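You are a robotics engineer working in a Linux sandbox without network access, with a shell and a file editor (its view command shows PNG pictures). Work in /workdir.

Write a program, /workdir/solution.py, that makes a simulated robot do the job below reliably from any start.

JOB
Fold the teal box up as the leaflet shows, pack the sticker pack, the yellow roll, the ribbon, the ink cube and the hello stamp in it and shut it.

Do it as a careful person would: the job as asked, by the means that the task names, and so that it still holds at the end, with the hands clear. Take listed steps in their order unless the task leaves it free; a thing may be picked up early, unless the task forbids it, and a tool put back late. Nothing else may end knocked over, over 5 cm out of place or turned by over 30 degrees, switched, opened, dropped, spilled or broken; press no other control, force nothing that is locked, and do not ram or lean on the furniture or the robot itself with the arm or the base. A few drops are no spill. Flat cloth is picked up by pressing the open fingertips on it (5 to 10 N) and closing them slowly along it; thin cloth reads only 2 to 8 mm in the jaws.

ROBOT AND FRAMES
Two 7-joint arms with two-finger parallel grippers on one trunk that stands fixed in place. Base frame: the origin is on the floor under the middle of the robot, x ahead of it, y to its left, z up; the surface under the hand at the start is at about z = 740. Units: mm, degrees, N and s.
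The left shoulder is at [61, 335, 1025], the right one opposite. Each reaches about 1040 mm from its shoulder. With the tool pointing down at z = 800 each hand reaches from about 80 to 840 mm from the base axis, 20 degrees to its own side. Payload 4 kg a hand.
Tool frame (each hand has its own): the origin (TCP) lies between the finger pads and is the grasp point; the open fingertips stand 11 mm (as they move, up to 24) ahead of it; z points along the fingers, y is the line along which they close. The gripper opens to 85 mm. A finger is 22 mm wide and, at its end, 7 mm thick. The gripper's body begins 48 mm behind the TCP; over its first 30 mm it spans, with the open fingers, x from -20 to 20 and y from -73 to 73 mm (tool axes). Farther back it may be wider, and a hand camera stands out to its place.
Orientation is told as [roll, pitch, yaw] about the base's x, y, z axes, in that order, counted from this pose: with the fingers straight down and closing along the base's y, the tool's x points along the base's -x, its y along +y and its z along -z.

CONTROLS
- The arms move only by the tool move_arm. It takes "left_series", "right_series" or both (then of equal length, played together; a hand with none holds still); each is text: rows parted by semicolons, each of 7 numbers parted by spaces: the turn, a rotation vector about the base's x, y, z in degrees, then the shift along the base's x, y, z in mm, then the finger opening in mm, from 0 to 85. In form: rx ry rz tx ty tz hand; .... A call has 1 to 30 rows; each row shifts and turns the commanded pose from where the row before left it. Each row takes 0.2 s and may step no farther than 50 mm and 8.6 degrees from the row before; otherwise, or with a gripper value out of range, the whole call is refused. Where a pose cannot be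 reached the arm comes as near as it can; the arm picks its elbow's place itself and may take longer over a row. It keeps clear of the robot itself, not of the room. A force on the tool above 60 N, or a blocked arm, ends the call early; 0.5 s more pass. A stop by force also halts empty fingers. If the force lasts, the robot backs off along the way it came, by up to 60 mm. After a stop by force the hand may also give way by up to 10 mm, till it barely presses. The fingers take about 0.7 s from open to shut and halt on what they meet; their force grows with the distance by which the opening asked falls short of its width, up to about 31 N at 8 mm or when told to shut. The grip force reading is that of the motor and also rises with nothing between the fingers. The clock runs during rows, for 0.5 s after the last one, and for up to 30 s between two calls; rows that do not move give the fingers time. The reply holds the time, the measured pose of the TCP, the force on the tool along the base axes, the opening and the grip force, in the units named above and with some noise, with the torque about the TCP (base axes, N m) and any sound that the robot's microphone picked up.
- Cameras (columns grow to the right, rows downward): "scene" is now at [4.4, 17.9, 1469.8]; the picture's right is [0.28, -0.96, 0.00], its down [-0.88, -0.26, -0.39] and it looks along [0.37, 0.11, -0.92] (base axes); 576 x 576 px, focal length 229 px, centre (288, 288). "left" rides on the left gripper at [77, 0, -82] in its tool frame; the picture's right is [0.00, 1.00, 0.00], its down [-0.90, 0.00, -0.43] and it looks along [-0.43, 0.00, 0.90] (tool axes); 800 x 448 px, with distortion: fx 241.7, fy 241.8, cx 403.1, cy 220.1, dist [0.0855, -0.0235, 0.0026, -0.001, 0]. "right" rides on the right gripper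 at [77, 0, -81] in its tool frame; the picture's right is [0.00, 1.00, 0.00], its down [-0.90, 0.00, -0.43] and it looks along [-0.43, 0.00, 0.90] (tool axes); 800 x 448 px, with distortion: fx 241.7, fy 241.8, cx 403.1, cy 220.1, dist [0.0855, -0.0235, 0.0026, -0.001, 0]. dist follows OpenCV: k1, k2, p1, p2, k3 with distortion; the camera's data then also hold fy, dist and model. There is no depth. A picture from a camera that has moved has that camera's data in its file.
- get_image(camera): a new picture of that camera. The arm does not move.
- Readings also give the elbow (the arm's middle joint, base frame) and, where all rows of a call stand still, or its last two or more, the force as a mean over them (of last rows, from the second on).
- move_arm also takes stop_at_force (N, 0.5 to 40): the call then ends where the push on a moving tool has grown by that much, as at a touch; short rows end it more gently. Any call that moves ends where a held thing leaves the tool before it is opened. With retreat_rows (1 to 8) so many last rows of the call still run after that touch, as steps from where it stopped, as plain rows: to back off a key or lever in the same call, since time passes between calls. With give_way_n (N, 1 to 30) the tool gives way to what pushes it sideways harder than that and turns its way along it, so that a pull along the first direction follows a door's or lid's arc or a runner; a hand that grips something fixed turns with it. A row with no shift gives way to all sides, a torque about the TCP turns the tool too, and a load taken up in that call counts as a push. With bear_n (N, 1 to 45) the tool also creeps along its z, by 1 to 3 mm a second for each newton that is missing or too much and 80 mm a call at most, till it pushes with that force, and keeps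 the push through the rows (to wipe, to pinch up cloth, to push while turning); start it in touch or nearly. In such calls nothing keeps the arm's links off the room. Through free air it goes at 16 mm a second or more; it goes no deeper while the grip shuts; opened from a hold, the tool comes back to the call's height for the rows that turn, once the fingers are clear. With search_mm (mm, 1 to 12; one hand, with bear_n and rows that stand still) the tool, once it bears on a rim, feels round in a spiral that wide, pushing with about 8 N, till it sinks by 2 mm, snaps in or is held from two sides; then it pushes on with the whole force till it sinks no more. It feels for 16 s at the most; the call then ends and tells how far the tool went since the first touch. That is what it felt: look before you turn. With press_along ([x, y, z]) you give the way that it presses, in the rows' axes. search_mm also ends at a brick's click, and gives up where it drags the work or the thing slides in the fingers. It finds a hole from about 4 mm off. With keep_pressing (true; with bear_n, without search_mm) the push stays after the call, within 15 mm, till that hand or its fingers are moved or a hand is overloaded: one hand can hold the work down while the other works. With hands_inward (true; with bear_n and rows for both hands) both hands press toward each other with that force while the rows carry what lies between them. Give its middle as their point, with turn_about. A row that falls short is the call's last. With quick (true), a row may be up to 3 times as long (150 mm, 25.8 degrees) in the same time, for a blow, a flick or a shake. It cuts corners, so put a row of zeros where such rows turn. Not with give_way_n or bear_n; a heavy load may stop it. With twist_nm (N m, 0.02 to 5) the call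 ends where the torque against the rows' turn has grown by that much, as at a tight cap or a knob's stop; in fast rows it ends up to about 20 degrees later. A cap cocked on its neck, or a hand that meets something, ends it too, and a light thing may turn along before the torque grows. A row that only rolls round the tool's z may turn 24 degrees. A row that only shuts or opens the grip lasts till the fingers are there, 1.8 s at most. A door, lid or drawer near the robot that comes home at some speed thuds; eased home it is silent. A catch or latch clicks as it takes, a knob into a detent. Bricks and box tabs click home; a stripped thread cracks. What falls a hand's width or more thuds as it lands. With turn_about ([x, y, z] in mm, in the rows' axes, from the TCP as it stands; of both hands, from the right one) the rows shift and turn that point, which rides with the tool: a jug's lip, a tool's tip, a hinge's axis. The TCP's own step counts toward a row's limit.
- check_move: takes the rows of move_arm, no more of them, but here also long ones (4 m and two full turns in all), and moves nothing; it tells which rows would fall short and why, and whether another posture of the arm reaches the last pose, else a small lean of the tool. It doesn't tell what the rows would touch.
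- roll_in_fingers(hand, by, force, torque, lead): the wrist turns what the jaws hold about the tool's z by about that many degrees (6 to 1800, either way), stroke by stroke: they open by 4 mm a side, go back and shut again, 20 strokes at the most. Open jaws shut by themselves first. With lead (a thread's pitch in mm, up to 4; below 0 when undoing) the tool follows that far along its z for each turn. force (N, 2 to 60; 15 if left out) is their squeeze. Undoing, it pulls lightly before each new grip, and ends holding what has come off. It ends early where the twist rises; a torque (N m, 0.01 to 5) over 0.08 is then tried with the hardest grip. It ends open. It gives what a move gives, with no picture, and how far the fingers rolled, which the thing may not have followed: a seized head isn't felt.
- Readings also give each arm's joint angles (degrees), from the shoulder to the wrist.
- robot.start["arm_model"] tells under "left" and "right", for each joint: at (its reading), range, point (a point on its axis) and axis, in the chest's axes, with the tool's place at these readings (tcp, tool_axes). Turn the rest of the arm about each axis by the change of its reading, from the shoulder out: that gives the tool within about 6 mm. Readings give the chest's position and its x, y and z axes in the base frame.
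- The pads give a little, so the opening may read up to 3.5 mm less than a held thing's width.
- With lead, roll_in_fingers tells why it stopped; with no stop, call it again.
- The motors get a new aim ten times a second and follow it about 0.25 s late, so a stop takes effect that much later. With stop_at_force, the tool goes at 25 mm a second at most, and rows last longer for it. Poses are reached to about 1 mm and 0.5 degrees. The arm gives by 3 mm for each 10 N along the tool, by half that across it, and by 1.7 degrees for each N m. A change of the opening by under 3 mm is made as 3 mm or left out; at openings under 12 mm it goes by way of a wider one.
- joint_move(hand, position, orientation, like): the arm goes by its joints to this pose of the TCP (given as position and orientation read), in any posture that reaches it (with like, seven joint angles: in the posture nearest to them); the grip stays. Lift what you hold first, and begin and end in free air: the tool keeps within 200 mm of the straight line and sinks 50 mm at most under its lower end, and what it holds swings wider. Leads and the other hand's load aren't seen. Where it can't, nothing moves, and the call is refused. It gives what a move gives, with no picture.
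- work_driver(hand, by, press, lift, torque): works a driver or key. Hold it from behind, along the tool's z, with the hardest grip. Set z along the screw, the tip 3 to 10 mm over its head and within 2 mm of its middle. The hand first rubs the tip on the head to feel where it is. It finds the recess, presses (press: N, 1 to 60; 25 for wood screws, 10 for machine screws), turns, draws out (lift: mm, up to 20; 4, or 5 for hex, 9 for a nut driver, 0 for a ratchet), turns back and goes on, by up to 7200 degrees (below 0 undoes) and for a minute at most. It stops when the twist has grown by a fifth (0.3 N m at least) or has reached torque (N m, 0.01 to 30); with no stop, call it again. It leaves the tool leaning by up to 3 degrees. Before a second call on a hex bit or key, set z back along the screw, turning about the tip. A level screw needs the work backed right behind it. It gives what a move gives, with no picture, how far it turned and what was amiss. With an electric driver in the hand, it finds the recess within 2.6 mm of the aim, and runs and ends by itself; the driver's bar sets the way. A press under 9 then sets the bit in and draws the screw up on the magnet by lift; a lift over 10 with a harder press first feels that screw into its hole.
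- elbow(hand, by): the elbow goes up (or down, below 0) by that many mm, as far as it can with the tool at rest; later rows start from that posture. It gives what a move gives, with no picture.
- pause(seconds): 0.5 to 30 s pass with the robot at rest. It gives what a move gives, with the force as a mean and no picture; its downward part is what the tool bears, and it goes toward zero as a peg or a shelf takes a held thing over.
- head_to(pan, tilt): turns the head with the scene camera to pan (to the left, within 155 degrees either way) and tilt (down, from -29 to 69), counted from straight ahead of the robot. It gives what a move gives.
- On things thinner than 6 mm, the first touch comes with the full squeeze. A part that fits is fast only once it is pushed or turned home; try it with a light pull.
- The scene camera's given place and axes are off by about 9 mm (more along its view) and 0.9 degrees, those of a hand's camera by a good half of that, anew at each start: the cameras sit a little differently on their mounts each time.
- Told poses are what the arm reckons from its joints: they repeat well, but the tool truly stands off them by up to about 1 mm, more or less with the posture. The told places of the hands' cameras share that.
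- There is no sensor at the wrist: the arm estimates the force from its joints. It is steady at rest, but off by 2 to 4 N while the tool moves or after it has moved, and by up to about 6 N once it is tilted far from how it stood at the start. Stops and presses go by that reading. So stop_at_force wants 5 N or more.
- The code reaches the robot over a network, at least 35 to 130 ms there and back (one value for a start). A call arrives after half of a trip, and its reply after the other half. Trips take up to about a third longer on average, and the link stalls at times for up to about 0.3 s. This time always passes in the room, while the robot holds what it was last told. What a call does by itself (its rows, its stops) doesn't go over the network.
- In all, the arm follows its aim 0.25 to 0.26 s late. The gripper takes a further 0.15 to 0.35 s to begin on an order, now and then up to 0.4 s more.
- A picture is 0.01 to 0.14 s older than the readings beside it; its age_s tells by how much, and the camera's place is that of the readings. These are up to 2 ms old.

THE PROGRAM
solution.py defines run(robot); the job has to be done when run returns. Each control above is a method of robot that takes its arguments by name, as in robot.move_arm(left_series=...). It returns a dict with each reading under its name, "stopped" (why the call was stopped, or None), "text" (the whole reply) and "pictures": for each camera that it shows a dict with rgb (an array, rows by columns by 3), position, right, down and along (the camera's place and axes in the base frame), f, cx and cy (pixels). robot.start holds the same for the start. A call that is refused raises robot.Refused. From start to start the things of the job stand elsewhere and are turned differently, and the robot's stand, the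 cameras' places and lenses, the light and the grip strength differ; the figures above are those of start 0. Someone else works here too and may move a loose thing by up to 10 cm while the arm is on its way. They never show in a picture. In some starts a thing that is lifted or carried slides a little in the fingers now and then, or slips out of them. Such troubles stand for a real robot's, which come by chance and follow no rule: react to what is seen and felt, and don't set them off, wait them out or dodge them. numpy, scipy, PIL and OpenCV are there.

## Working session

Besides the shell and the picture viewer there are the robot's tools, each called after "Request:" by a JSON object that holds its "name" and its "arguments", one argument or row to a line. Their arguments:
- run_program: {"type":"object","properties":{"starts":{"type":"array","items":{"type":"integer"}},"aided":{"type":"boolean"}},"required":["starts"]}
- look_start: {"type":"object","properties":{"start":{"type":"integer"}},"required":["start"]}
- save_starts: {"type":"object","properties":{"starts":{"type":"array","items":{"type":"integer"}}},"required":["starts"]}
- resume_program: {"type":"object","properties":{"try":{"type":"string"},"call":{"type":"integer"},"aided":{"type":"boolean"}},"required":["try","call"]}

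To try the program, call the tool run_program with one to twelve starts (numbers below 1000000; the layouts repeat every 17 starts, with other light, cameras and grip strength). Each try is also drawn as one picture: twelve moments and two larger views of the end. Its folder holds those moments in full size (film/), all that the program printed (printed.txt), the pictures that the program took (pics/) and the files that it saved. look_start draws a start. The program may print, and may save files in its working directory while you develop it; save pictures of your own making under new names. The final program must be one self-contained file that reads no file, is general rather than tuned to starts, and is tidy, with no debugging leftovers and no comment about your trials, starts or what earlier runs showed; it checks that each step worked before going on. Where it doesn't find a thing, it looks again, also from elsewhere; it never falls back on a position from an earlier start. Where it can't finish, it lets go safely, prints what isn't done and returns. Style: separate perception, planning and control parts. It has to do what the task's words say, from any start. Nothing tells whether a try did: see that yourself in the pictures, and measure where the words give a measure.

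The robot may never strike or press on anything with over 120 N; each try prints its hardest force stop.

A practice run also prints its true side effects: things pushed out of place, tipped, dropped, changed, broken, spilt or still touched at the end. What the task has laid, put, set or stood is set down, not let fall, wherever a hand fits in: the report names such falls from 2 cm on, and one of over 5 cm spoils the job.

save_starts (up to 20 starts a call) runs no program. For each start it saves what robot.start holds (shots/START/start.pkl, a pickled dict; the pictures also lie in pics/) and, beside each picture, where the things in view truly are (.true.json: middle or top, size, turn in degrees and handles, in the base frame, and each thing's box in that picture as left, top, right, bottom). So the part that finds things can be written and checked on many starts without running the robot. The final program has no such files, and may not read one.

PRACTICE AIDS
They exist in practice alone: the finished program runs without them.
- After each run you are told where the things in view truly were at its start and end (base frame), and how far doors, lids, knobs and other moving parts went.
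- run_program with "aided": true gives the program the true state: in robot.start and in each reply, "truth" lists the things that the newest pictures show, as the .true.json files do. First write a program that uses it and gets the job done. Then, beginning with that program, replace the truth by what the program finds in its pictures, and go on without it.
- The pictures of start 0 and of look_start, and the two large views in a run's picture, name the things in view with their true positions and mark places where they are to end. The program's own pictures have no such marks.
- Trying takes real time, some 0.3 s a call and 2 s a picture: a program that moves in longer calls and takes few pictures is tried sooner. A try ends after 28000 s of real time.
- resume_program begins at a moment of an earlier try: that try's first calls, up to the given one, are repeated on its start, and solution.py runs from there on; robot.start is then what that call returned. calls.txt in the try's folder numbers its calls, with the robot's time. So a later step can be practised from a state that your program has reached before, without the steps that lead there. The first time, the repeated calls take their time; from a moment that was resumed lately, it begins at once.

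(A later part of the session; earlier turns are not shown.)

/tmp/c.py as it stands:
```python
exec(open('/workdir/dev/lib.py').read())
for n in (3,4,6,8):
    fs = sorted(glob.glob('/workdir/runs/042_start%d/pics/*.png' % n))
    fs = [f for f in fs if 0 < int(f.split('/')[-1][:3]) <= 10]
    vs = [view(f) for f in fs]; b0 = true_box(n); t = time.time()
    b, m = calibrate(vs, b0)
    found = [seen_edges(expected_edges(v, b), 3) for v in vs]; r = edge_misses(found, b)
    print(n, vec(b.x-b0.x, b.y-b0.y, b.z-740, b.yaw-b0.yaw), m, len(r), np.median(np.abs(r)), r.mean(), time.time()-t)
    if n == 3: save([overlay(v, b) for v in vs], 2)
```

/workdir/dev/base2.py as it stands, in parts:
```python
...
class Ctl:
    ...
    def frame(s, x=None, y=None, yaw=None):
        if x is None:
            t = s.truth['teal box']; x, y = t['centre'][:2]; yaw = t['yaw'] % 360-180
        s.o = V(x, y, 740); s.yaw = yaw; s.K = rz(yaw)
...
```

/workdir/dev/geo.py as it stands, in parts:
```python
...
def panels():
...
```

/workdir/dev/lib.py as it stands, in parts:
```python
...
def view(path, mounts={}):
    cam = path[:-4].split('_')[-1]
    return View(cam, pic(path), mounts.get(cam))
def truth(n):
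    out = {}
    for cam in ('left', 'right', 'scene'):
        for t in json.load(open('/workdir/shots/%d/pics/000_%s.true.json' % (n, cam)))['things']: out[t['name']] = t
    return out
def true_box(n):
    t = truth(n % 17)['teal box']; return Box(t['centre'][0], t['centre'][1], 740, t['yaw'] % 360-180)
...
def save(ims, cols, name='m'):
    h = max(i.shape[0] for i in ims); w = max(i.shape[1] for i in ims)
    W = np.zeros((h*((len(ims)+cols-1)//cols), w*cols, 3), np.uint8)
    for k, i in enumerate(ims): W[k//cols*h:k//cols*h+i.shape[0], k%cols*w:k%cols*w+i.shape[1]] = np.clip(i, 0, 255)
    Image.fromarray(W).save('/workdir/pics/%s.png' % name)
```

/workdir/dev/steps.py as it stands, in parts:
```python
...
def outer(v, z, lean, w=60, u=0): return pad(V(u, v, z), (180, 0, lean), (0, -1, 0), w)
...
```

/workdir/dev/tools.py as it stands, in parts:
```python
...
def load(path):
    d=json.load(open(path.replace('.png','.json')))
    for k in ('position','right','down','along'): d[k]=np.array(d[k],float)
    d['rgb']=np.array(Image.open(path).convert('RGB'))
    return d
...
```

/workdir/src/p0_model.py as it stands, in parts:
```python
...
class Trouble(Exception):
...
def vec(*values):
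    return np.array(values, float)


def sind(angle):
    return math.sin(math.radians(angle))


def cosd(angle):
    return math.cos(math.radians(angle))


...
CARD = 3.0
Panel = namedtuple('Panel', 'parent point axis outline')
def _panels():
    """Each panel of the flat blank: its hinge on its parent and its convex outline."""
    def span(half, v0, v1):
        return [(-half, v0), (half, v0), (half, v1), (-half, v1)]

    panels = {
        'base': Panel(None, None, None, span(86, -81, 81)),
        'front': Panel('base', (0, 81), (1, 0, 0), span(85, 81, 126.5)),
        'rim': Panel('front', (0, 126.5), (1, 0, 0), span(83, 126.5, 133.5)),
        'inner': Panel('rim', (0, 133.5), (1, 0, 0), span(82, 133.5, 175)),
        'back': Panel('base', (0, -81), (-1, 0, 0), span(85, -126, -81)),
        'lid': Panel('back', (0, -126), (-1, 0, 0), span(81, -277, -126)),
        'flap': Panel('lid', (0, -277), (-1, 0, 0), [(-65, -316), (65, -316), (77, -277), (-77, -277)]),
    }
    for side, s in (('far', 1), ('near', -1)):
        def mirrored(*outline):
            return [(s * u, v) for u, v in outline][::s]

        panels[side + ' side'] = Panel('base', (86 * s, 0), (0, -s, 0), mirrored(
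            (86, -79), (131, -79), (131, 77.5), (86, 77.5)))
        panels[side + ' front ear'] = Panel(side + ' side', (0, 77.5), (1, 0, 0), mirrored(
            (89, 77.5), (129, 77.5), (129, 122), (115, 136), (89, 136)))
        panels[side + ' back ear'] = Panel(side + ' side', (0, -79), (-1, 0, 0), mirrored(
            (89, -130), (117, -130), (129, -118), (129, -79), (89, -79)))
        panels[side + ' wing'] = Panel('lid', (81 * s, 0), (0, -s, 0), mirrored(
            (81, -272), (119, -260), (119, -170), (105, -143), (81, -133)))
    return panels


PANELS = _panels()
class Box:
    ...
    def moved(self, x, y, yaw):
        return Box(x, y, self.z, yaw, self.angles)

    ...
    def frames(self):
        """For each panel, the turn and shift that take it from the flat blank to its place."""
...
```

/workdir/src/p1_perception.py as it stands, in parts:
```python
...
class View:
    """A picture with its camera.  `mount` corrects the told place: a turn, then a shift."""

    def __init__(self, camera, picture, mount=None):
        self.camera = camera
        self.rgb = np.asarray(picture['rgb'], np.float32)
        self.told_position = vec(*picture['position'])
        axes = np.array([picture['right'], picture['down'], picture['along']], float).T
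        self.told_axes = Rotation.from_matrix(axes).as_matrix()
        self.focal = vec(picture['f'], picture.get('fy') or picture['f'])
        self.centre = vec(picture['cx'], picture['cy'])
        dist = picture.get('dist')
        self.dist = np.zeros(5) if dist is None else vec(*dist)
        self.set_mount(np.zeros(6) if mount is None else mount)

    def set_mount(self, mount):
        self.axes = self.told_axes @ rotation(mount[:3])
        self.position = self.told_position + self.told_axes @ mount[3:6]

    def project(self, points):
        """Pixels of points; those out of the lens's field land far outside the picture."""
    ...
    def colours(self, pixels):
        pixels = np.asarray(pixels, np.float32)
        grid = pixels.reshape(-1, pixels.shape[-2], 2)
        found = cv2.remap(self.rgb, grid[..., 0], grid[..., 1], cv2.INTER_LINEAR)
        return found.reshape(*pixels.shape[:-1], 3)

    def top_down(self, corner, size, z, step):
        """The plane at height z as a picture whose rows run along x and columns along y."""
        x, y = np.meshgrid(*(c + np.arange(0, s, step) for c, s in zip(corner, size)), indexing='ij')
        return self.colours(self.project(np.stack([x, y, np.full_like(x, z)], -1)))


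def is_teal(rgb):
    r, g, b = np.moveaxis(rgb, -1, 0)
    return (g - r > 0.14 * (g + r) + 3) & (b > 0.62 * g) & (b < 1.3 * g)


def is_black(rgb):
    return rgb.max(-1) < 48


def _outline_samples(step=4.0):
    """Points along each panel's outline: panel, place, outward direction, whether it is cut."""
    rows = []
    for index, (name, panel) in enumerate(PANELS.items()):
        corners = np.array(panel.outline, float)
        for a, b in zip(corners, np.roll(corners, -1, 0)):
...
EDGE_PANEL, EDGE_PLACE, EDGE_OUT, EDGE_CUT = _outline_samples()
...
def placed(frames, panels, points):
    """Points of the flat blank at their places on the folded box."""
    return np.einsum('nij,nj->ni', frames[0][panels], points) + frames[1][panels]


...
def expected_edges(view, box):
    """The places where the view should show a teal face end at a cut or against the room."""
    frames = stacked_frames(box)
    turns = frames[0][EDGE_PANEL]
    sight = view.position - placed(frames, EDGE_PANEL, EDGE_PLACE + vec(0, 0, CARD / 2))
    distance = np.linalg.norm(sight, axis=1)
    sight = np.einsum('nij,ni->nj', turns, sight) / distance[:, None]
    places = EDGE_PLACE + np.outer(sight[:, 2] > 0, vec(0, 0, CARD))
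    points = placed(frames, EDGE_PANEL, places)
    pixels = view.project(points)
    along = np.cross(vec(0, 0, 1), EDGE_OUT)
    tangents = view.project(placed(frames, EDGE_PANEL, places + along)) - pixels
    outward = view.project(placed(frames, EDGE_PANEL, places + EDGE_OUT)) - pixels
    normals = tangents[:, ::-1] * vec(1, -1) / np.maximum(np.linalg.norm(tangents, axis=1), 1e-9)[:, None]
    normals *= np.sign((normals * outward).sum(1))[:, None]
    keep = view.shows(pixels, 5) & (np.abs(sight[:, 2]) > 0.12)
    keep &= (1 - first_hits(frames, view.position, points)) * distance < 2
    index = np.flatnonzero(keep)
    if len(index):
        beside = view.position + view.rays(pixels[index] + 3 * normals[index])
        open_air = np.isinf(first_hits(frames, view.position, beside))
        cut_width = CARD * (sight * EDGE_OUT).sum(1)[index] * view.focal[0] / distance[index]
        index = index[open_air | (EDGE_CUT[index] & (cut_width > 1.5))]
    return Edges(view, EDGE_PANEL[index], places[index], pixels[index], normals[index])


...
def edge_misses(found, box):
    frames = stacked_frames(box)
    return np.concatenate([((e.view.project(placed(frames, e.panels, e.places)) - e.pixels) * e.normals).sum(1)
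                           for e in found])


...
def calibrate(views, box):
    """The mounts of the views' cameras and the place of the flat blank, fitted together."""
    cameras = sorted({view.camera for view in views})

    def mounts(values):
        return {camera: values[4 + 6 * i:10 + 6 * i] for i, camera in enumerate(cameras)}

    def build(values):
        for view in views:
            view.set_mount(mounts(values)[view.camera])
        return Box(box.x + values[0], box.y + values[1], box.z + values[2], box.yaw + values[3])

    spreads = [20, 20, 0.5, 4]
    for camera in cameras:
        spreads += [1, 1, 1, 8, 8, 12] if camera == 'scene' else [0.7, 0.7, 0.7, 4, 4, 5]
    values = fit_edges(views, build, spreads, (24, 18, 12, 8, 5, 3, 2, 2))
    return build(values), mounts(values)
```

View /workdir/pics/m.png

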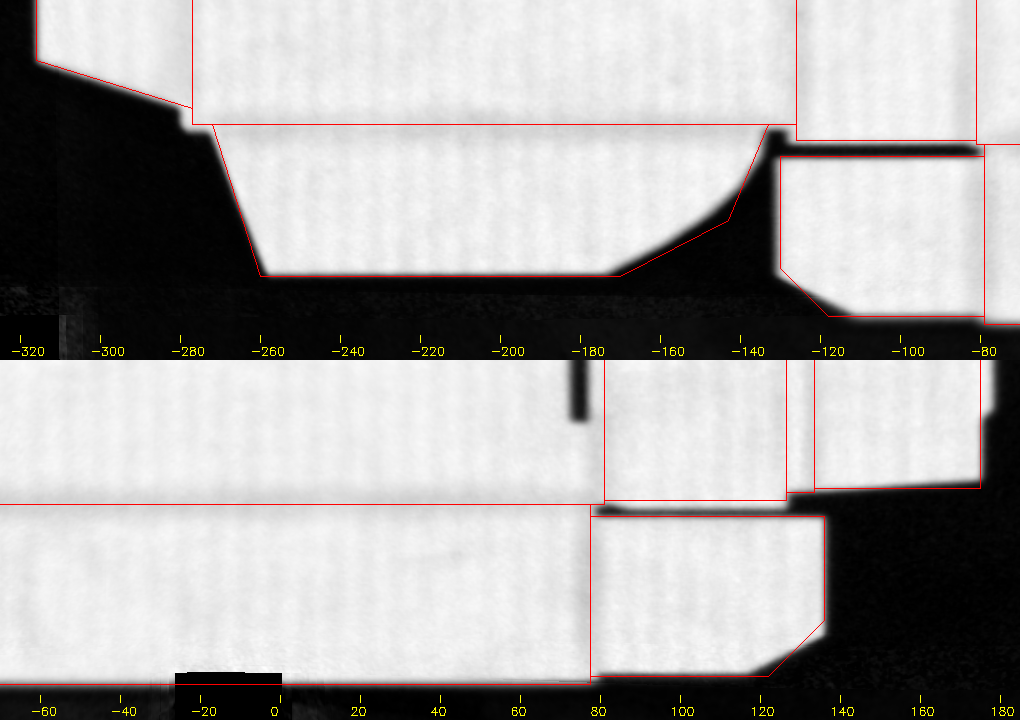

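```bash
cd /workdir; python3 - <<'EOF'
s = open('src/p0_model.py').read()
a = s.index("    panels = {\n"); b = s.index("    return panels\n")
s = s[:a] + '''    panels = {
        'base': Panel(None, None, None, span(86, -81, 81)),
        'front': Panel('base', (0, 81), (1, 0, 0), span(87.2, 81, 126.5)),
        'rim': Panel('front', (0, 126.5), (1, 0, 0), span(83, 126.5, 133.5)),
        'inner': Panel('rim', (0, 133.5), (1, 0, 0), [(-82.8, 133.5), (82.8, 133.5), (80, 176), (-80, 176)]),
        'back': Panel('base', (0, -81), (-1, 0, 0), span(86, -126, -81)),
        'lid': Panel('back', (0, -126), (-1, 0, 0), span(81, -277, -126)),
        'flap': Panel('lid', (0, -277), (-1, 0, 0), [(-65.4, -315.4), (65.4, -315.4), (77.8, -277), (-77.8, -277)]),
    }
    for side, s in (('far', 1), ('near', -1)):
        def mirrored(*outline):
            return [(s * u, v) for u, v in outline][::s]

        panels[side + ' side'] = Panel('base', (86 * s, 0), (0, -s, 0), mirrored(
            (86, -79), (130.9, -79), (130.9, 77.5), (86, 77.5)))
        panels[side + ' front ear'] = Panel(side + ' side', (0, 77.5), (1, 0, 0), mirrored(
            (89, 77.5), (128.5, 77.5), (128.5, 117.2), (118.6, 136.9), (89, 136.9)))
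        panels[side + ' back ear'] = Panel(side + ' side', (0, -79), (-1, 0, 0), mirrored(
            (89.4, -130.3), (118.8, -130.3), (129.2, -110.3), (129.2, -79), (89.4, -79)))
        panels[side + ' wing'] = Panel('lid', (81 * s, 0), (0, -s, 0), mirrored(
            (81, -273), (118.6, -257.7), (118.6, -173.3), (107.5, -152), (93.8, -136.8), (81, -132)))
        panels[side + ' tab'] = Panel('inner', (0, 176), (1, 0, 0), mirrored(
            (30, 176), (63, 176), (63, 179), (30, 179)))
''' + s[b:]
open('src/p0_model.py', 'w').write(s)
s = open('src/p1_perception.py').read()
s = s.replace('''    outward = view.project(placed(frames, EDGE_PANEL, places + EDGE_OUT)) - pixels
''', '''    cut_width = CARD * (sight * EDGE_OUT).sum(1) * EDGE_CUT * view.focal[0] / distance
    across = np.outer(np.sign(sight[:, 2]) * (cut_width > 0), vec(0, 0, -1))
    outward = view.project(placed(frames, EDGE_PANEL, places + EDGE_OUT + across)) - pixels
''')
s = s.replace("(np.abs(sight[:, 2]) > 0.12)\n", "((np.abs(sight[:, 2]) > 0.12) | (cut_width > 1.5))\n")
s = s.replace('''        cut_width = CARD * (sight * EDGE_OUT).sum(1)[index] * view.focal[0] / distance[index]
        index = index[open_air | (EDGE_CUT[index] & (cut_width > 1.5))]
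''', '''        index = index[open_air | (cut_width[index] > 1.5)]
''')
open('src/p1_perception.py', 'w').write(s)
EOF
python3 /tmp/c.py
cat > /tmp/t.py <<'EOF'
exec(open('/workdir/dev/lib.py').read())
ims = []
for n in range(17):
    v = view('/workdir/shots/%d/pics/000_scene.png' % n)
    im = v.top_down((140, -850), (720, 1500), 740, 3)[::-1, ::-1].astype(np.uint8).copy()
    cv2.putText(im, str(n), (4, 20), 0, .7, (255,0,0), 2)
    for x in range(200, 801, 100): cv2.putText(im, str(x), (470, int((860-x)/3)+3), 0, .3, (255,0,0))
    for y in range(-800, 601, 200): cv2.putText(im, str(y), (int((650-y)/3)-10, 236), 0, .3, (255,255,0))
    ims.append(im)
save(ims, 3)
EOF
python3 /tmp/t.py
```

```text
3 [-0.25  0.39  0.15  0.31] {'left': array([-0.07,  0.27, -0.06,  3.13,  1.93,  5.14]), 'right': array([ 0.11,  0.28,  0.3 ,  4.42, -3.43, 11.49])} 1129 0.22716537117959393 0.03223101126187349 2.705871820449829
4 [-0.02  0.15 -0.02  0.53] {'left': array([ 0.64,  0.17,  0.16,  3.16, -1.09, -4.36]), 'right': array([-0.49, -0.15,  0.27, -4.67, -1.09, -0.87])} 945 0.3259174823760964 -0.2819754839621037 2.539914846420288
6 [-0.31  0.05  0.09  0.06] {'left': array([-0.39,  0.46,  0.49, -0.72,  2.  ,  1.32]), 'right': array([ 0.08, -0.06,  0.23,  1.52, -3.48,  8.32])} 1024 0.2056800276040936 -0.06753919476096912 2.129927158355713
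8 [-0.04 -0.79 -0.07 -0.29] {'left': array([-0.43, -0.16,  0.22,  6.02,  5.06,  0.98]), 'right': array([-0.7 ,  0.28,  0.03, -1.32, -2.62, -6.88])} 898 0.2509439587592961 -0.2379571242267152 2.4856650829315186
```

View /workdir/pics/m.png

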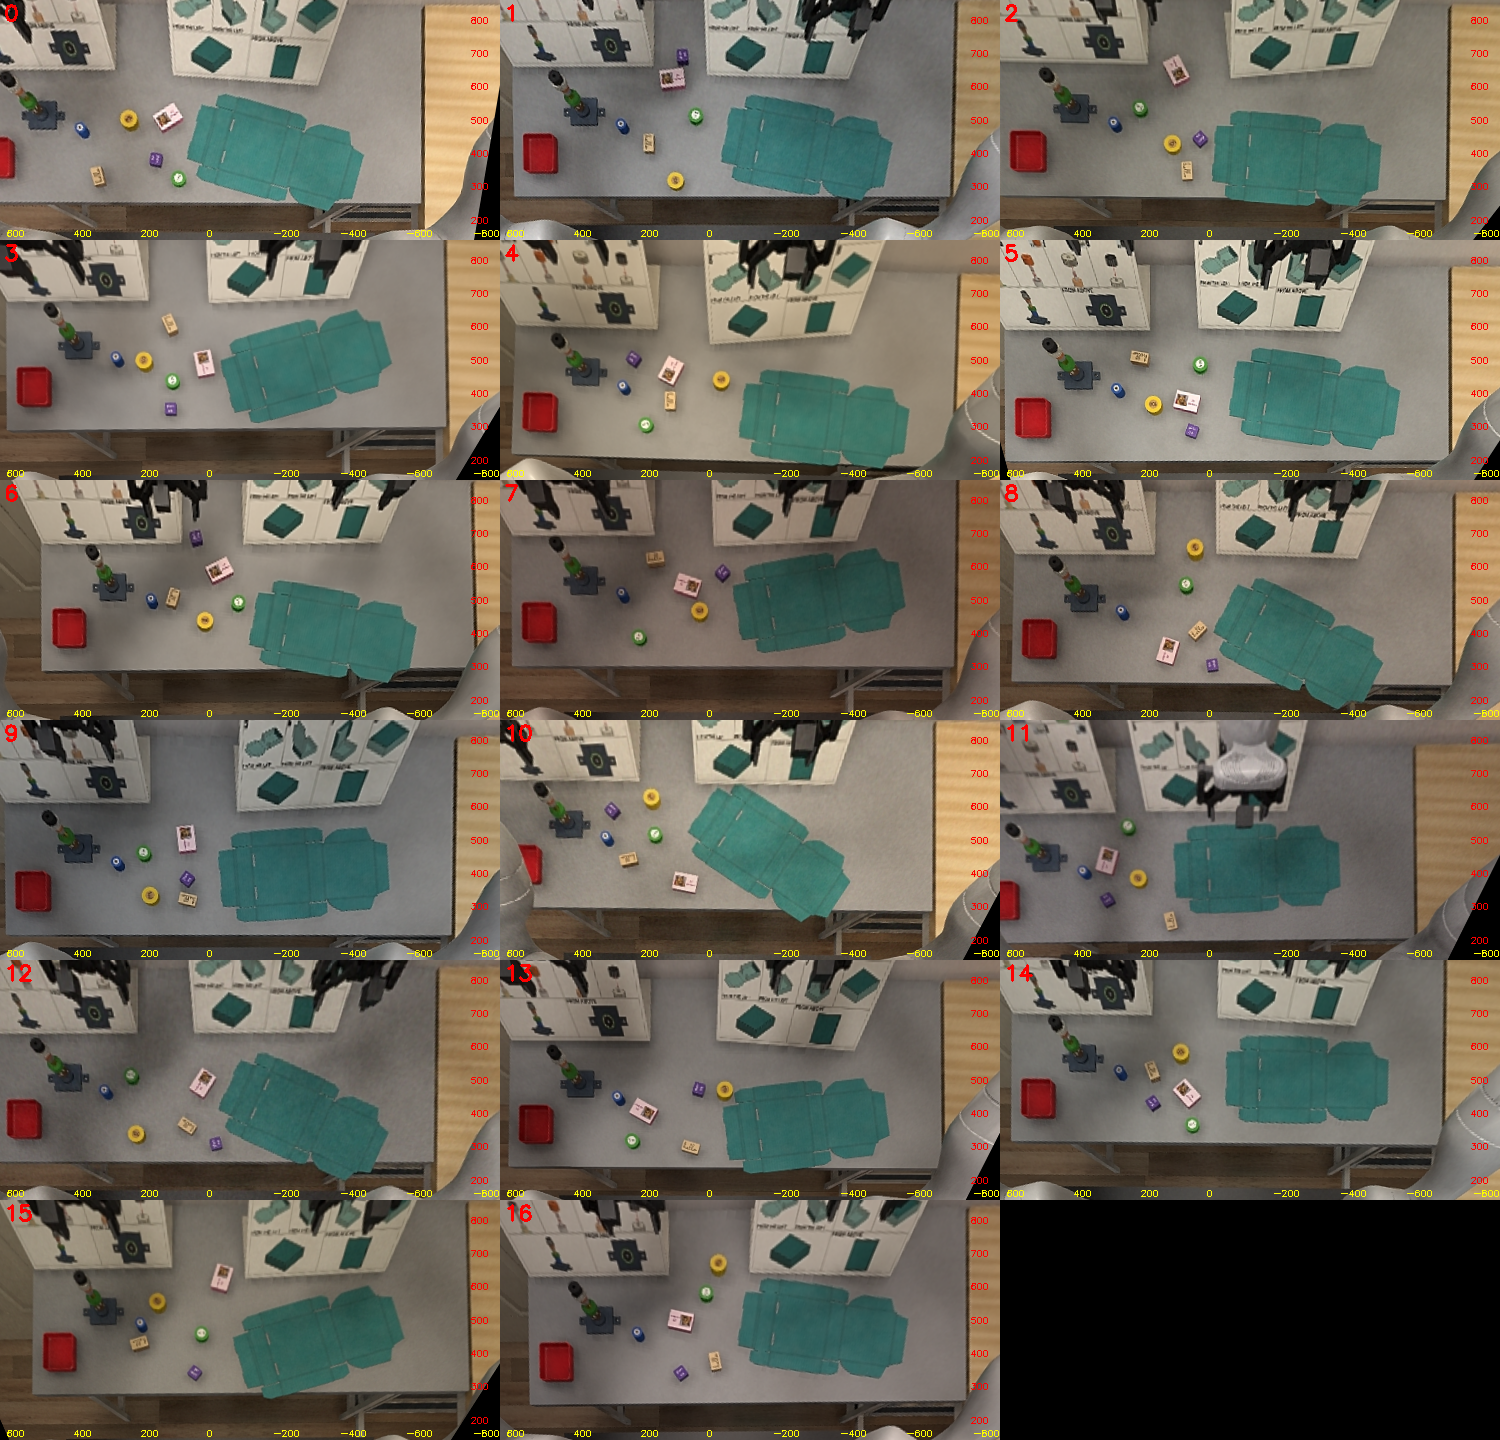

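```bash
cd /workdir; cat > /tmp/t2.py <<'EOF'
exec(open('/workdir/dev/lib.py').read())
names = ['sticker pack','yellow roll','ribbon','ink cube','hello stamp']
rows = []
for n in range(17):
    T = truth(n); row = []
    for cam in ('scene', 'left'):
        v = view('/workdir/shots/%d/pics/000_%s.png' % (n, cam))
        for k in names:
            c = T[k]['centre']
            im = v.top_down((c[0]-55, c[1]-55), (110, 110), T[k]['foot_top_z'][1], 1.25)[::-1, ::-1]
            row.append(im)
    rows += row
save(rows, 20)
for n in range(17):
    T = truth(n); b = true_box(n)
    print(n, 'box', b.x, b.y, b.yaw, [(T[k]['centre'][0], T[k]['centre'][1], T[k]['yaw']) for k in names])
EOF
python3 /tmp/t2.py | sed 's/\.0//g'
```

```text
0 box 409 -109 -15 [(490, 136, -57), (479, 245, 138), (314, 105, -25), (368, 170, 170), (319, 334, 14)]
1 box 402 -199 -10 [(590, 133, -83), (290, 123, -173), (481, 64, 157), (654, 103, 2), (401, 202, -180)]
2 box 365 -180 -4 [(609, 106, 28), (395, 116, -44), (499, 210, 63), (414, 37, 133), (321, 75, -177)]
3 box 471 -214 15 [(488, 25, -169), (493, 201, -1), (436, 119, 14), (354, 125, -91), (602, 125, -156)]
4 box 334 -246 -6 [(455, 145, -26), (429, -4, -74), (294, 213, 107), (487, 256, -124), (365, 143, -179)]
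5 box 388 -228 -8 [(369, 82, -104), (358, 177, 91), (476, 43, 8), (284, 67, -111), (494, 217, 79)]
6 box 420 -298 -11 [(594, -22, -63), (438, 22, -90), (494, -78, -168), (692, 46, 15), (509, 117, 163)]
7 box 487 -228 10 [(530, 92, 71), (452, 56, -86), (379, 234, -18), (567, -10, -45), (606, 186, -82)]
8 box 396 -181 -26 [(339, 145, 164), (640, 68, -149), (535, 94, -159), (298, 14, -171), (398, 58, -44)]
9 box 376 -192 4 [(473, 83, -174), (307, 186, -172), (432, 206, -9), (358, 81, -38), (298, 79, 76)]
10 box 504 -100 -33 [(374, 97, -100), (621, 199, 55), (515, 188, -36), (587, 317, -132), (439, 265, 104)]
11 box 414 -60 1 [(435, 315, 164), (379, 221, 50), (534, 251, -29), (320, 315, 119), (255, 129, 14)]
12 box 407 -196 -24 [(478, 44, 147), (325, 239, -113), (500, 256, 90), (299, 4, 15), (351, 89, 57)]
13 box 374 -216 7 [(414, 206, 61), (475, -36, 17), (324, 239, -87), (481, 41, -17), (305, 64, -106)]
14 box 493 -213 -1 [(442, 82, -137), (559, 100, 87), (347, 65, 105), (412, 184, 37), (506, 185, -159)]
15 box 437 -235 16 [(641, -11, 162), (566, 181, -138), (472, 50, 95), (356, 71, 51), (445, 236, 106)]
16 box 475 -252 -9 [(491, 104, 77), (652, -9, 153), (571, 28, -2), (336, 105, -53), (368, 4, 11)]
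```

View /workdir/pics/m.png

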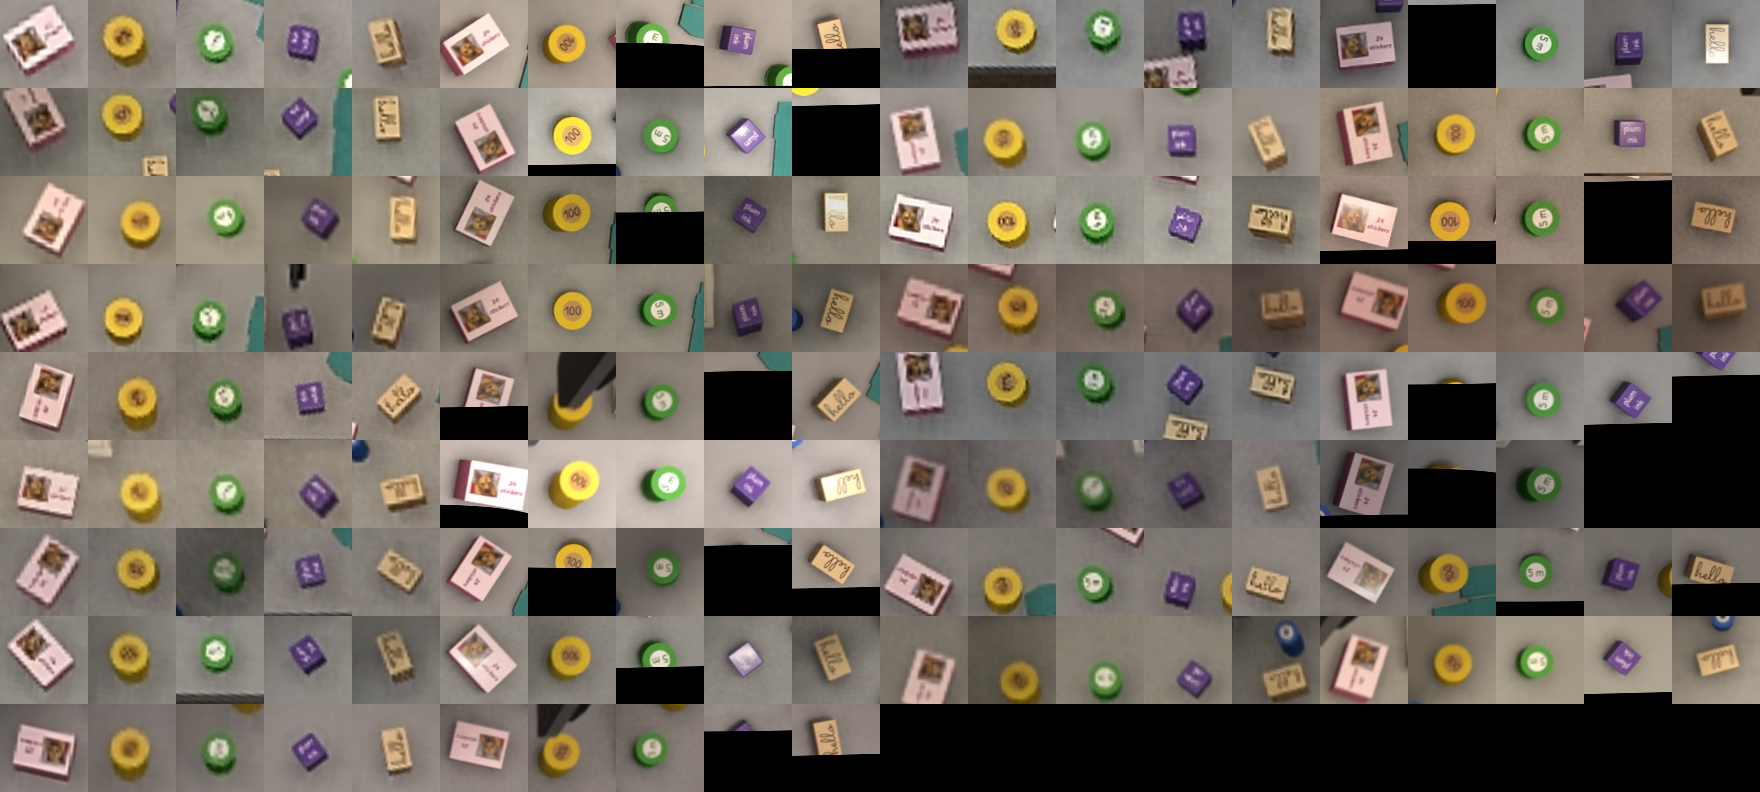

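```bash
cd /workdir; python3 - <<'EOF'
import pickle, json
s = pickle.load(open('shots/3/start.pkl','rb'))
print([k for k in s])
print(json.dumps(s['arm_model'], default=str)[:2500])
print(s['text'][:1500])
EOF
head -c 1500 runs/038_start14/calls.txt; ls runs/002_start0; head -c 2500 runs/002_start0/printed.txt; cat runs/002_start0/solution.py | tail -30
```

```text
['stopped', 'text', 'time', 'left_position', 'left_orientation', 'left_ft_force', 'left_moment', 'left_width', 'left_gripper_force', 'left_joint angles', 'left_elbow', 'right_position', 'right_orientation', 'right_ft_force', 'right_moment', 'right_width', 'right_gripper_force', 'right_joint angles', 'right_elbow', 'chest position', 'chest axes', 'head pan, tilt', 'pictures', 'arm_model']
{"left": {"at": [-39.53, 32.38, -75.99, 89.38, 31.66, 82.98, 141.79], "range": [[-175.0, 175.0], [-126.0, 126.0], [-175.0, 175.0], [2.0, 145.0], [-175.0, 175.0], [-117.0, 117.0], [-175.0, 175.0]], "point": [[60.0, 330.0, -128.4], [56.6, 334.1, 0.0], [139.4, 410.8, 177.7], [223.3, 477.9, 358.7], [382.7, 345.3, 336.9], [465.2, 280.1, 324.1], [465.5, 280.0, 156.6]], "axis": [[0.0, 0.0, -1.0], [-0.6365, 0.7713, 0.0], [0.413, 0.3408, 0.8446], [0.478, 0.7082, -0.5196], [0.7796, -0.6146, -0.1205], [0.6193, 0.7852, 0.0017], [0.0024, 0.0003, -1.0]], "slides": [false, false, false, false, false, false, false], "tcp": [465.8, 280.0, 14.6], "tool_axes": [[-1.0, 0.001, -0.0024], [0.001, 1.0, 0.0003], [0.0024, 0.0003, -1.0]]}, "right": {"at": [-2.71, 19.04, -40.49, 82.66, 12.33, 82.81, 142.26], "range": [[-175.0, 175.0], [-126.0, 126.0], [-175.0, 175.0], [2.0, 145.0], [-175.0, 175.0], [-117.0, 117.0], [-175.0, 175.0]], "point": [[60.0, -330.0, -128.4], [59.7, -335.4, 0.0], [128.0, -345.0, 198.9], [192.9, -343.2, 399.1], [352.7, -211.6, 374.3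], [435.7, -147.1, 361.1], [435.5, -146.9, 193.6]], "axis": [[0.0, 0.0, 1.0], [0.0474, 0.9989, 0.0], [-0.3259, 0.0154, -0.9453], [-0.5771, 0.7888, 0.2118], [-0.7844, -0.6075, 0.1253], [-0.6123, 0.7906, 0.0], [0.0001, 0.0, 1.0]], "slides": [false, false, false, false, false, false, false], "tcp": [435.5, -146.9, 51.6], "tool_axes": [[-1.0, -0.0003, 0.0001], [-0.0003, 1.0, 0.0], [-0.0001, 0.0, -1.0]]}}
time: 0.0
left_position: [465.9, 280.1, 1039.5]
left_orientation: [0.0, -0.1, -0.1]
left_ft_force: [0.0, 0.0, 0.0]
left_moment: [0.0, 0.0, 0.0]
left_width: 85.3
left_gripper_force: 0.0
left_joint angles: [-39.5, 32.4, -76.0, 89.4, 31.7, 83.0, 141.8]
left_elbow: [223.1, 478.1, 1383.0]
right_position: [435.3, -147.0, 1076.5]
right_orientation: [0.0, 0.0, 0.0]
right_ft_force: [0.0, 0.0, 0.0]
right_moment: [0.0, 0.0, 0.0]
right_width: 85.3
right_gripper_force: 0.0
right_joint angles: [-2.7, 19.0, -40.5, 82.7, 12.3, 82.8, 142.3]
right_elbow: [192.9, -343.2, 1424.0]
chest position: [0.0, -0.0, 1024.8]
chest axes: [[1.0, 0.0, 0.0], [0.0, 1.0, 0.0], [0.0, 0.0, 1.0]]
head pan, tilt: [-3.2, 57.9]
1 6.6 s move_arm
2 8.4 s move_arm
3 9.7 s move_arm
4 10.7 s move_arm
5 12.1 s move_arm
6 13.7 s move_arm
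7 13.8 s get_image
8 15.5 s move_arm
9 17.5 s move_arm
10 19.8 s move_arm
11 23.4 s move_arm
12 27.0 s move_arm
13 30.5 s move_arm
14 31.5 s move_arm
15 37.9 s move_arm
16 38.0 s get_image
17 41.4 s move_arm
18 41.5 s get_image
19 43.2 s move_arm
20 44.6 s move_arm
21 47.9 s move_arm
22 49.7 s move_arm
23 52.1 s move_arm
24 53.1 s move_arm
25 58.9 s move_arm
26 60.1 s move_arm
27 61.1 s move_arm
28 62.5 s move_arm
29 64.4 s move_arm
30 64.5 s get_image
31 65.9 s move_arm
32 67.9 s move_arm
33 69.8 s move_arm
34 73.0 s move_arm
35 76.4 s move_arm
36 79.8 s move_arm
37 80.9 s move_arm
38 87.3 s move_arm
39 87.4 s get_image
40 90.1 s move_arm
41 90.2 s get_image
42 91.8 s move_arm
43 93.5 s move_arm
44 99.9 s move_arm
45 100.0 s get_image
46 103.0 s move_arm
47 105.6 s move_arm
48 112.8 s move_arm
49 112.9 s get_image
50 115.3 s move_arm
51 116.7 s move_arm
52 120.1 s move_arm
53 121.2 s move_arm
54 122.5 s move_arm
55 123.5 s move_arm
56 125.3 s move_arm
57 125.5 s get_image
58 126.6 s move_arm
59 132.9 s move_arm
60 133.0 s get_image
61 135.8 s move_arm
62 138.3 s move_arm
63 144.6 s move_arm
64 144.7 s get_image
65 146.9 s move_arm
66 148.0 s move_arm
67 148.1 s get_image
68 149.5 s move_arm
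69 151.5 s move_arm
70 153.6 s move_arm
71 157.0 s move_arm
72 160.4 s move_arm
73 164.6 s move_arm
74 164.7 s get_image
75 166.9 s move_arm
76 167.0 s get_image
77 169.0 s move_arm
78calls.txt
film
film.png
pics
printed.txt
solution.py
[{'name': 'teal box', 'centre': [409.0, -109.0, 741.0], 'size': [173.0, 163.0, 3.0], 'yaw': 165.0, 'tilt': 0, 'foot_top_z': [740.0, 743.0]}, {'name': 'sticker pack', 'centre': [490.0, 136.0, 748.0], 'size': [70.0, 50.0, 16.0], 'yaw': -57.0, 'tilt': 0, 'foot_top_z': [740.0, 756.0]}, {'name': 'teal box inside', 'top': [408.0, -110.0, 743.0], 'size': [146.0, 126.0], 'yaw': 165.0}, {'name': 'yellow roll', 'centre': [479.0, 245.0, 751.0], 'size': [47.0, 47.0, 22.0], 'yaw': 138.0, 'tilt': 0, 'foot_top_z': [740.0, 762.0]}, {'name': 'ribbon', 'centre': [314.0, 105.0, 749.0], 'size': [42.0, 42.0, 18.0], 'yaw': -25.0, 'tilt': 0, 'foot_top_z': [740.0, 758.0]}, {'name': 'ink cube', 'centre': [368.0, 170.0, 749.0], 'size': [33.0, 33.0, 19.0], 'yaw': 170.0, 'tilt': 0, 'foot_top_z': [740.0, 759.0]}, {'name': 'hello stamp', 'centre': [319.0, 334.0, 750.0], 'size': [50.0, 30.0, 20.0], 'yaw': 14.0, 'tilt': 0, 'foot_top_z': [740.0, 760.0]}, {'name': 'black thumb nut', 'centre': [500.0, 500.0, 867.0], 'size': [30.0, 29.0, 14.0], 'yaw': -90.0, 'tilt': 0, 'foot_top_z': [860.0, 874.0]}, {'name': 'white drive gear', 'centre': [500.0, 500.0, 853.0], 'size': [36.0, 34.0, 12.0], 'yaw': -90.0, 'tilt': 0, 'foot_top_z': [847.0, 859.0]}, {'name': 'ball bearing', 'centre': [500.0, 500.0, 829.0], 'size': [22.0, 21.0, 11.0], 'yaw': -90.0, 'tilt': 0, 'foot_top_z': [824.0, 835.0]}, {'name': 'brass sleeve', 'centre': [500.0, 500.0, 815.0], 'size': [16.0, 15.0, 18.0], 'yaw': -90.0, 'tilt': 0, 'foot_top_z': [806.0, 824.0]}, {'name': 'green guide wheel', 'centre': [500.0, 500.0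, 801.0], 'size': [40.0, 38.0, 10.0], 'yaw': -90.0, 'tilt': 0, 'foot_top_z': [796.0, 806.0]}, {'name': 'worn roller', 'centre': [500.0, 500.0, 782.0], 'size': [30.0, 29.0, 28.0], 'yaw': -90.0, 'tilt': 0, 'foot_top_z': [768.0, 796.0]}, {'name': 'new roller', 'centre': [450.0, 380.0, 754.0], 'size': [30.0, 29.0, 28.0], 'yaw': -90.0, 'tilt': 0, 'foot_top_z': [740.0, 768.0]}, {'name': 'teal box leaflet', 'centre': [699.0, -93.0, 873.0], 'size': [420.0, 193.0, 265.0], 'yaw': -94.0, 'tilt': 0, 'foot_top_z': [740.0, 1005.0]}, {'name': 'teal box left side', 'centre': [514.0, -137.0, 741.0], 'moves': 'turns', 'axis': [-0.26, -0.96, 0.0], 'pivot': [492.0, -131.0, 741.0], 'now': 0.0, 'shut_open': [90.0, 0.0]}]
time: 1.5
left_position: [477.9, 405.7, 995.0]
left_orientation: [0.0, 0.1, 0.0]
left_ft_force: [0.1, -0.5, -0.9]
left_moment: [0.05, 0.04, 0.03]
left_width: 85.1
left_gripper_force: 0.0
left_joint angles: [8.6, 19.3, 26.0, 94.    def pose(s, h): return pose_of(s.last, h)
    def go(s, h, p, R=None, w=None, step=45, **kw):
        p0, R1 = s.pose(h)
        if R is None: R = R1
        if w is not None: s.w[h] = w
        rv = Rot.from_matrix(R @ R1.T).as_rotvec(degrees=True)
        d = np.array(p, float) - p0
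        n = int(max(1, math.ceil(np.linalg.norm(d)/step), math.ceil(np.linalg.norm(rv)/8)))
        row = ' '.join('%.3f' % v for v in list(rv/n)+list(d/n)+[s.w[h]])
        s.last = s.robot.move_arm(**{h+'_series': ';'.join([row]*n)}, **kw)
        return s.last
def ori(r,p,y): return Rot.from_euler('xyz',[r,p,y],degrees=True).as_matrix() @ R0
def run(robot):
    c = Ctl(robot)
    print(robot.start.get('truth'))
    def shot(p, R):
        r = c.go('right', p, R)
        print(r['text'], list(r.keys()), list(r.get('pictures',{}).keys()))
        r = robot.get_image(camera='right')
        print(r['text'], list(r.keys()), list(r.get('pictures',{}).keys()))
    shot([540,-93,1000], ori(0,-30,0))
    shot([560,-93,990], ori(0,-10,0))
    shot([590,-10,990], ori(0,-10,0))
    shot([590,-180,990], ori(0,-10,0))
    shot([570,-180,920], ori(0,-10,0))
    shot([570,-10,920], ori(0,-10,0))
    shot([450,-180,900], ori(0,25,-15))
    shot([450,-40,830], ori(0,25,-15))
    shot([430,-170,830], ori(0,25,-15))
    shot([400,-310,830], ori(0,25,-15))
```

```bash
cd /workdir; python3 - <<'EOF'
s = open('src/p1_perception.py').read()
s = s.replace('''`mount` corrects the told place: a turn, then a shift."""''', '''`mount` corrects the told camera: turn, shift, edge bleed."""''')
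s = s.replace("np.zeros(6) if mount is None", "np.zeros(7) if mount is None")
s = s.replace('''        self.position = self.told_position + self.told_axes @ mount[3:6]
''', '''        self.position = self.told_position + self.told_axes @ mount[3:6]
        self.bleed = mount[6]
''')
s = s.replace('''* e.normals).sum(1)
                           for e in found])''', '''* e.normals).sum(1)
                           + e.view.bleed for e in found])''')
s = s.replace("values[4 + 6 * i:10 + 6 * i]", "values[4 + 7 * i:11 + 7 * i]")
s = s.replace("[1, 1, 1, 8, 8, 12] if camera == 'scene' else [0.7, 0.7, 0.7, 4, 4, 5]", "[0.8, 0.8, 0.8, 6, 6, 9, 0.2] if camera == 'scene' else [0.6, 0.6, 0.6, 4, 4, 6, 0.3]")
s = s.replace('''
    def top_down(self, corner, size, z, step):
        """The plane at height z as a picture whose rows run along x and columns along y."""
        x, y = np.meshgrid(*(c + np.arange(0, s, step) for c, s in zip(corner, size)), indexing='ij')
        return self.colours(self.project(np.stack([x, y, np.full_like(x, z)], -1)))
''', '''

class Plan:
    """A view redrawn on a level plane, its rows along the base's x and its columns along y."""

    def __init__(self, view, corner, size, z, step):
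        self.view, self.corner, self.z, self.step = view, vec(*corner), z, step
        self.x, self.y = np.meshgrid(*(c + np.arange(0.0, s, step) for c, s in zip(corner, size)), indexing='ij')
        self.rgb = view.colours(view.project(np.stack([self.x, self.y, np.full_like(self.x, z)], -1)))

    def place(self, cells):
        """The x and y of OpenCV points (column, row)."""
        return self.corner + self.step * np.asarray(cells, float)[..., ::-1]

    def shadow_of(self, points):
        """The cells that the convex body with these corners covers."""
        eye = self.view.position
        flat = eye + (points - eye) * ((self.z - eye[2]) / np.minimum(points[:, 2] - eye[2], -20))[:, None]
        cells = np.round(8 * (flat[:, :2] - self.corner)[:, ::-1] / self.step).astype(np.int32)
        return cv2.fillConvexPoly(np.zeros(self.x.shape, np.uint8), cv2.convexHull(cells), 1, shift=3) > 0

    def disc(self, diameter):
        cells = 2 * int(diameter / self.step / 2) + 1
        return cv2.getStructuringElement(cv2.MORPH_ELLIPSE, (cells, cells))

    def morph(self, mask, operation, diameter):
        return cv2.morphologyEx(mask.astype(np.uint8), operation, self.disc(diameter)) > 0

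    def share(self, mask, diameter):
        """For each cell, the share of a disc around it that the mask fills."""
        disc = self.disc(diameter).astype(np.float32)
        return cv2.filter2D(mask.astype(np.float32), -1, disc / disc.sum(), borderType=cv2.BORDER_CONSTANT)

    def against_table(self, sample):
        """The colours divided by that of the bare table nearby, which fills most of `sample`."""
        table = np.median(self.rgb[sample], 0) + 1
        for blur in (90, 35):
            bare = is_table((self.rgb + 1) / table, 1.3).astype(np.float32)[..., None] * sample[..., None]
            size = (max(8, self.rgb.shape[1] // 4), max(8, self.rgb.shape[0] // 4))
            sums = cv2.resize(np.dstack([(self.rgb + 1) * bare + 1e-3 * table, bare + 1e-3]).astype(np.float32),
                              size, interpolation=cv2.INTER_AREA)
            sums = cv2.resize(cv2.GaussianBlur(sums, (0, 0), blur / self.step / 4), self.rgb.shape[1::-1])
            table = sums[..., :3] / sums[..., 3:]
        return cv2.GaussianBlur(((self.rgb + 1) / table).astype(np.float32), (0, 0), 0.7)
''')
s = s.replace('''def is_black(rgb):
    return rgb.max(-1) < 48
''', '''def is_black(rgb):
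    return rgb.max(-1) < 48


def is_table(ratio, brightest=1.2):
    """For colours relative to the table's: grey, from its own brightness down to a shadow's."""
    grey = ratio.max(-1) < 1.14 * ratio.min(-1)
    return grey & (ratio.mean(-1) > 0.6) & (ratio.mean(-1) < brightest)
''')
s += '''

def panel_corners(box):
    """The corners of each panel, in the base frame."""
    return [np.c_[panel.outline, np.full(len(panel.outline), CARD)] @ turn.T + shift
            for panel, (turn, shift) in zip(PANELS.values(), box.frames().values())]


def box_shadow(plan, box):
    return np.any([plan.shadow_of(corners) for corners in panel_corners(box)], 0)


def search_box(view, box, yaws):
    """The box, folded as it is, where its shape best covers the teal in the view, or None."""
    plan = Plan(view, (-200, -1200), (1400, 2100), box.z + CARD, 5)
    teal = is_teal(plan.rgb).astype(np.float32)
    best, found = 0.5, None
    for yaw in yaws:
        stencil = Plan(view, (box.x - 380, box.y - 380), (760, 760), plan.z, plan.step)
        inside = box_shadow(stencil, box.moved(box.x, box.y, yaw))
        weights = (2.0 * inside - stencil.morph(inside, cv2.MORPH_DILATE, 50)) / inside.sum()
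        _, score, _, cell = cv2.minMaxLoc(cv2.matchTemplate(teal, weights.astype(np.float32), cv2.TM_CCORR))
        if score > best:
            best, found = score, box.moved(*(plan.place(cell) + 380), yaw)
    return found


Table = namedtuple('Table', 'near right leaflets')


def find_table(view, box):
    """The table's near edge (x), its right end (y) and the foot lines of the leaflets on it."""
    plan = Plan(view, (60, -1000), (900, 1700), box.z, 3)
    card = plan.morph(box_shadow(plan, box), cv2.MORPH_DILATE, 15)
    around = plan.morph(card, cv2.MORPH_DILATE, 130) & ~card & (plan.x > box.x - 60)
    ratio = plan.against_table(around | (np.abs(plan.x - box.x - 30) < 70) & ~card)
    bare = plan.morph(is_table(ratio) & (ratio.mean(-1) > 0.7), cv2.MORPH_OPEN, 12)
    rows, columns = plan.x[:, 0], plan.y[0]

    def end_of(places, known, start):
        """Going down from `start`: the place where bare table gives out."""
        share = (bare & known).sum(1) / np.maximum(known.sum(1), 1) if places is rows else \\
            (bare & known).sum(0) / np.maximum(known.sum(0), 1)
        gone = places[(places < start) & (share < 0.4) & (known.any(1) if places is rows else known.any(0))]
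        return gone.max() + plan.step / 2 if len(gone) else places[0]

    near = end_of(rows, ~card & (np.abs(plan.y - box.y - 100) < 400), box.x)
    right = end_of(columns, ~card & (np.abs(plan.x - near - 180) < 160), box.y)
    return Table(near, right, find_leaflets(plan, ratio, near, right))


def find_leaflets(plan, ratio, near, right):
    white = (ratio.mean(-1) > 1.2) & (ratio.max(-1) < 1.45 * ratio.min(-1)) & (plan.x > near) & (plan.y > right)
    white &= ratio[..., 1] > 0.92 * ratio[..., 0]
    boards = plan.morph(plan.morph(white, cv2.MORPH_CLOSE, 15), cv2.MORPH_OPEN, 9)
    feet = []
    for contour in cv2.findContours(boards.astype(np.uint8), cv2.RETR_EXTERNAL, cv2.CHAIN_APPROX_NONE)[0]:
        if cv2.contourArea(contour) * plan.step ** 2 < 9000:
            continue
        points = plan.place(contour[:, 0])
        best = np.zeros((0, 2))
        for slant in np.arange(-30, 31):
            depth = points @ vec(cosd(slant), sind(slant))
            for front in np.percentile(depth, (1, 4, 8)):
                line = points[np.abs(depth - front - 2) < 4]
                best = line if len(line) > len(best) else best
        if np.ptp(best[:, 1]) > 60:
            slope = np.polyfit(best[:, 1], best[:, 0], 1)
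            feet.append([vec(np.polyval(slope, y), y) for y in (best[:, 1].min(), best[:, 1].max())])
    return feet
'''
open('src/p1_perception.py', 'w').write(s)
EOF
cat > /tmp/t.py <<'EOF'
exec(open('/workdir/dev/lib.py').read())
ims = []
for n in range(17):
    v = view('/workdir/shots/%d/pics/000_scene.png' % n); t0 = time.time()
    b = search_box(v, Box(450, -200, 740, 0), range(-180, 180, 12))
    b = search_box(v, b, b.yaw+np.arange(-8, 9, 2)); tb = true_box(n); t1 = time.time()
    b2, m = calibrate([v], tb)
    T = find_table(v, b2)
    print(n, vec(b.x-tb.x, b.y-tb.y, b.yaw-tb.yaw), round(t1-t0, 1), 'near %.0f right %.0f' % T[:2], [np.round(f).astype(int).tolist() for f in T.leaflets])
    im = Plan(v, (140, -850), (720, 1500), 740, 3).rgb[::-1, ::-1].astype(np.uint8).copy()
    px = lambda p: (int((650-p[1])/3), int((860-p[0])/3))
    cv2.line(im, px((T.near, 650)), px((T.near, T.right)), (255,0,0)); cv2.line(im, px((800, T.right)), px((T.near, T.right)), (255,0,0))
    for f in T.leaflets: cv2.line(im, px(f[0]), px(f[1]), (255,0,255), 2)
    cv2.putText(im, str(n), (4, 20), 0, .7, (255,0,0), 2)
    ims.append(im)
save(ims, 3)
EOF
python3 /tmp/t.py
```

```text
0 [ 6. -1. -1.] 0.7 near 244 right -594 [[[638, 425], [639, 698]], [[636, 305], [640, 380]], [[591, -268], [620, 125]]]
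1 [18. -6.  0.] 0.8 near 256 right -702 [[[647, 299], [644, 605]], [[608, -394], [618, 17]]]
2 [15.  5.  0.] 0.7 near 256 right -698 [[[648, 314], [649, 617]], [[649, -475], [642, -373]], [[636, -340], [610, -55]]]
3 [-6.  9.  1.] 0.7 near 296 right -692 [[[686, 203], [687, 296]], [[684, 344], [680, 623]], [[692, -403], [683, 8]]]
4 [-9. -9. -2.] 0.6 near 200 right -708 [[[719, 212], [760, 326]], [[578, -400], [590, -334]], [[570, -259], [550, 14]]]
5 [-3.  3.  0.] 0.6 near 194 right -698 [[[583, 206], [577, 614]], [[579, -376], [588, 44]]]
6 [-15.  13.   1.] 0.6 near 296 right -794 [[[685, -451], [690, -94]], [[681, 125], [677, 512]]]
7 [  3. -12.   0.] 0.5 near 292 right -338 [[[682, 191], [684, 608]], [[663, -334], [651, 8]]]
8 [-6. -4.  0.] 0.4 near 254 right -698 [[[642, 320], [643, 608]], [[632, -289], [644, -1]], [[628, -418], [633, -322]]]
9 [19. -3.  0.] 0.6 near 202 right -696 [[[631, 212], [672, 287]], [[594, 404], [592, 620]], [[585, -484], [567, -64]]]
10 [-14.  -5.  -1.] 0.6 near 298 right -654 [[[833, -70], [834, 71]], [[689, 236], [690, 656]]]
11 [-4.  5.  1.] 0.6 near 194 right -596 [[[586, -214], [588, 203]], [[582, 302], [585, 383]]]
12 [ 3. -4.  0.] 0.5 near 248 right -650 [[[898, -631], [878, -445]], [[639, -355], [640, -271]], [[637, 278], [635, 653]], [[640, -250], [638, 62]]]
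13 [-19.  16.   1.] 0.4 near 244 right -692 [[[631, 419], [630, 617]], [[623, -172], [636, -10]]]
14 [ 2.  8. -1.] 0.4 near 308 right -698 [[[698, 194], [703, 608]], [[670, -433], [693, -13]], [[314, 110], [316, 329]]]
15 [-22.  -5.   0.] 0.4 near 290 right -750 [[[680, 149], [688, 212]], [[678, 278], [674, 563]], [[661, -499], [645, -85]]]
16 [0. 2. 1.] 0.6 near 248 right -348 [[[632, -346], [645, -103]], [[635, 149], [631, 563]], [[251, 146], [249, 296]]]
```

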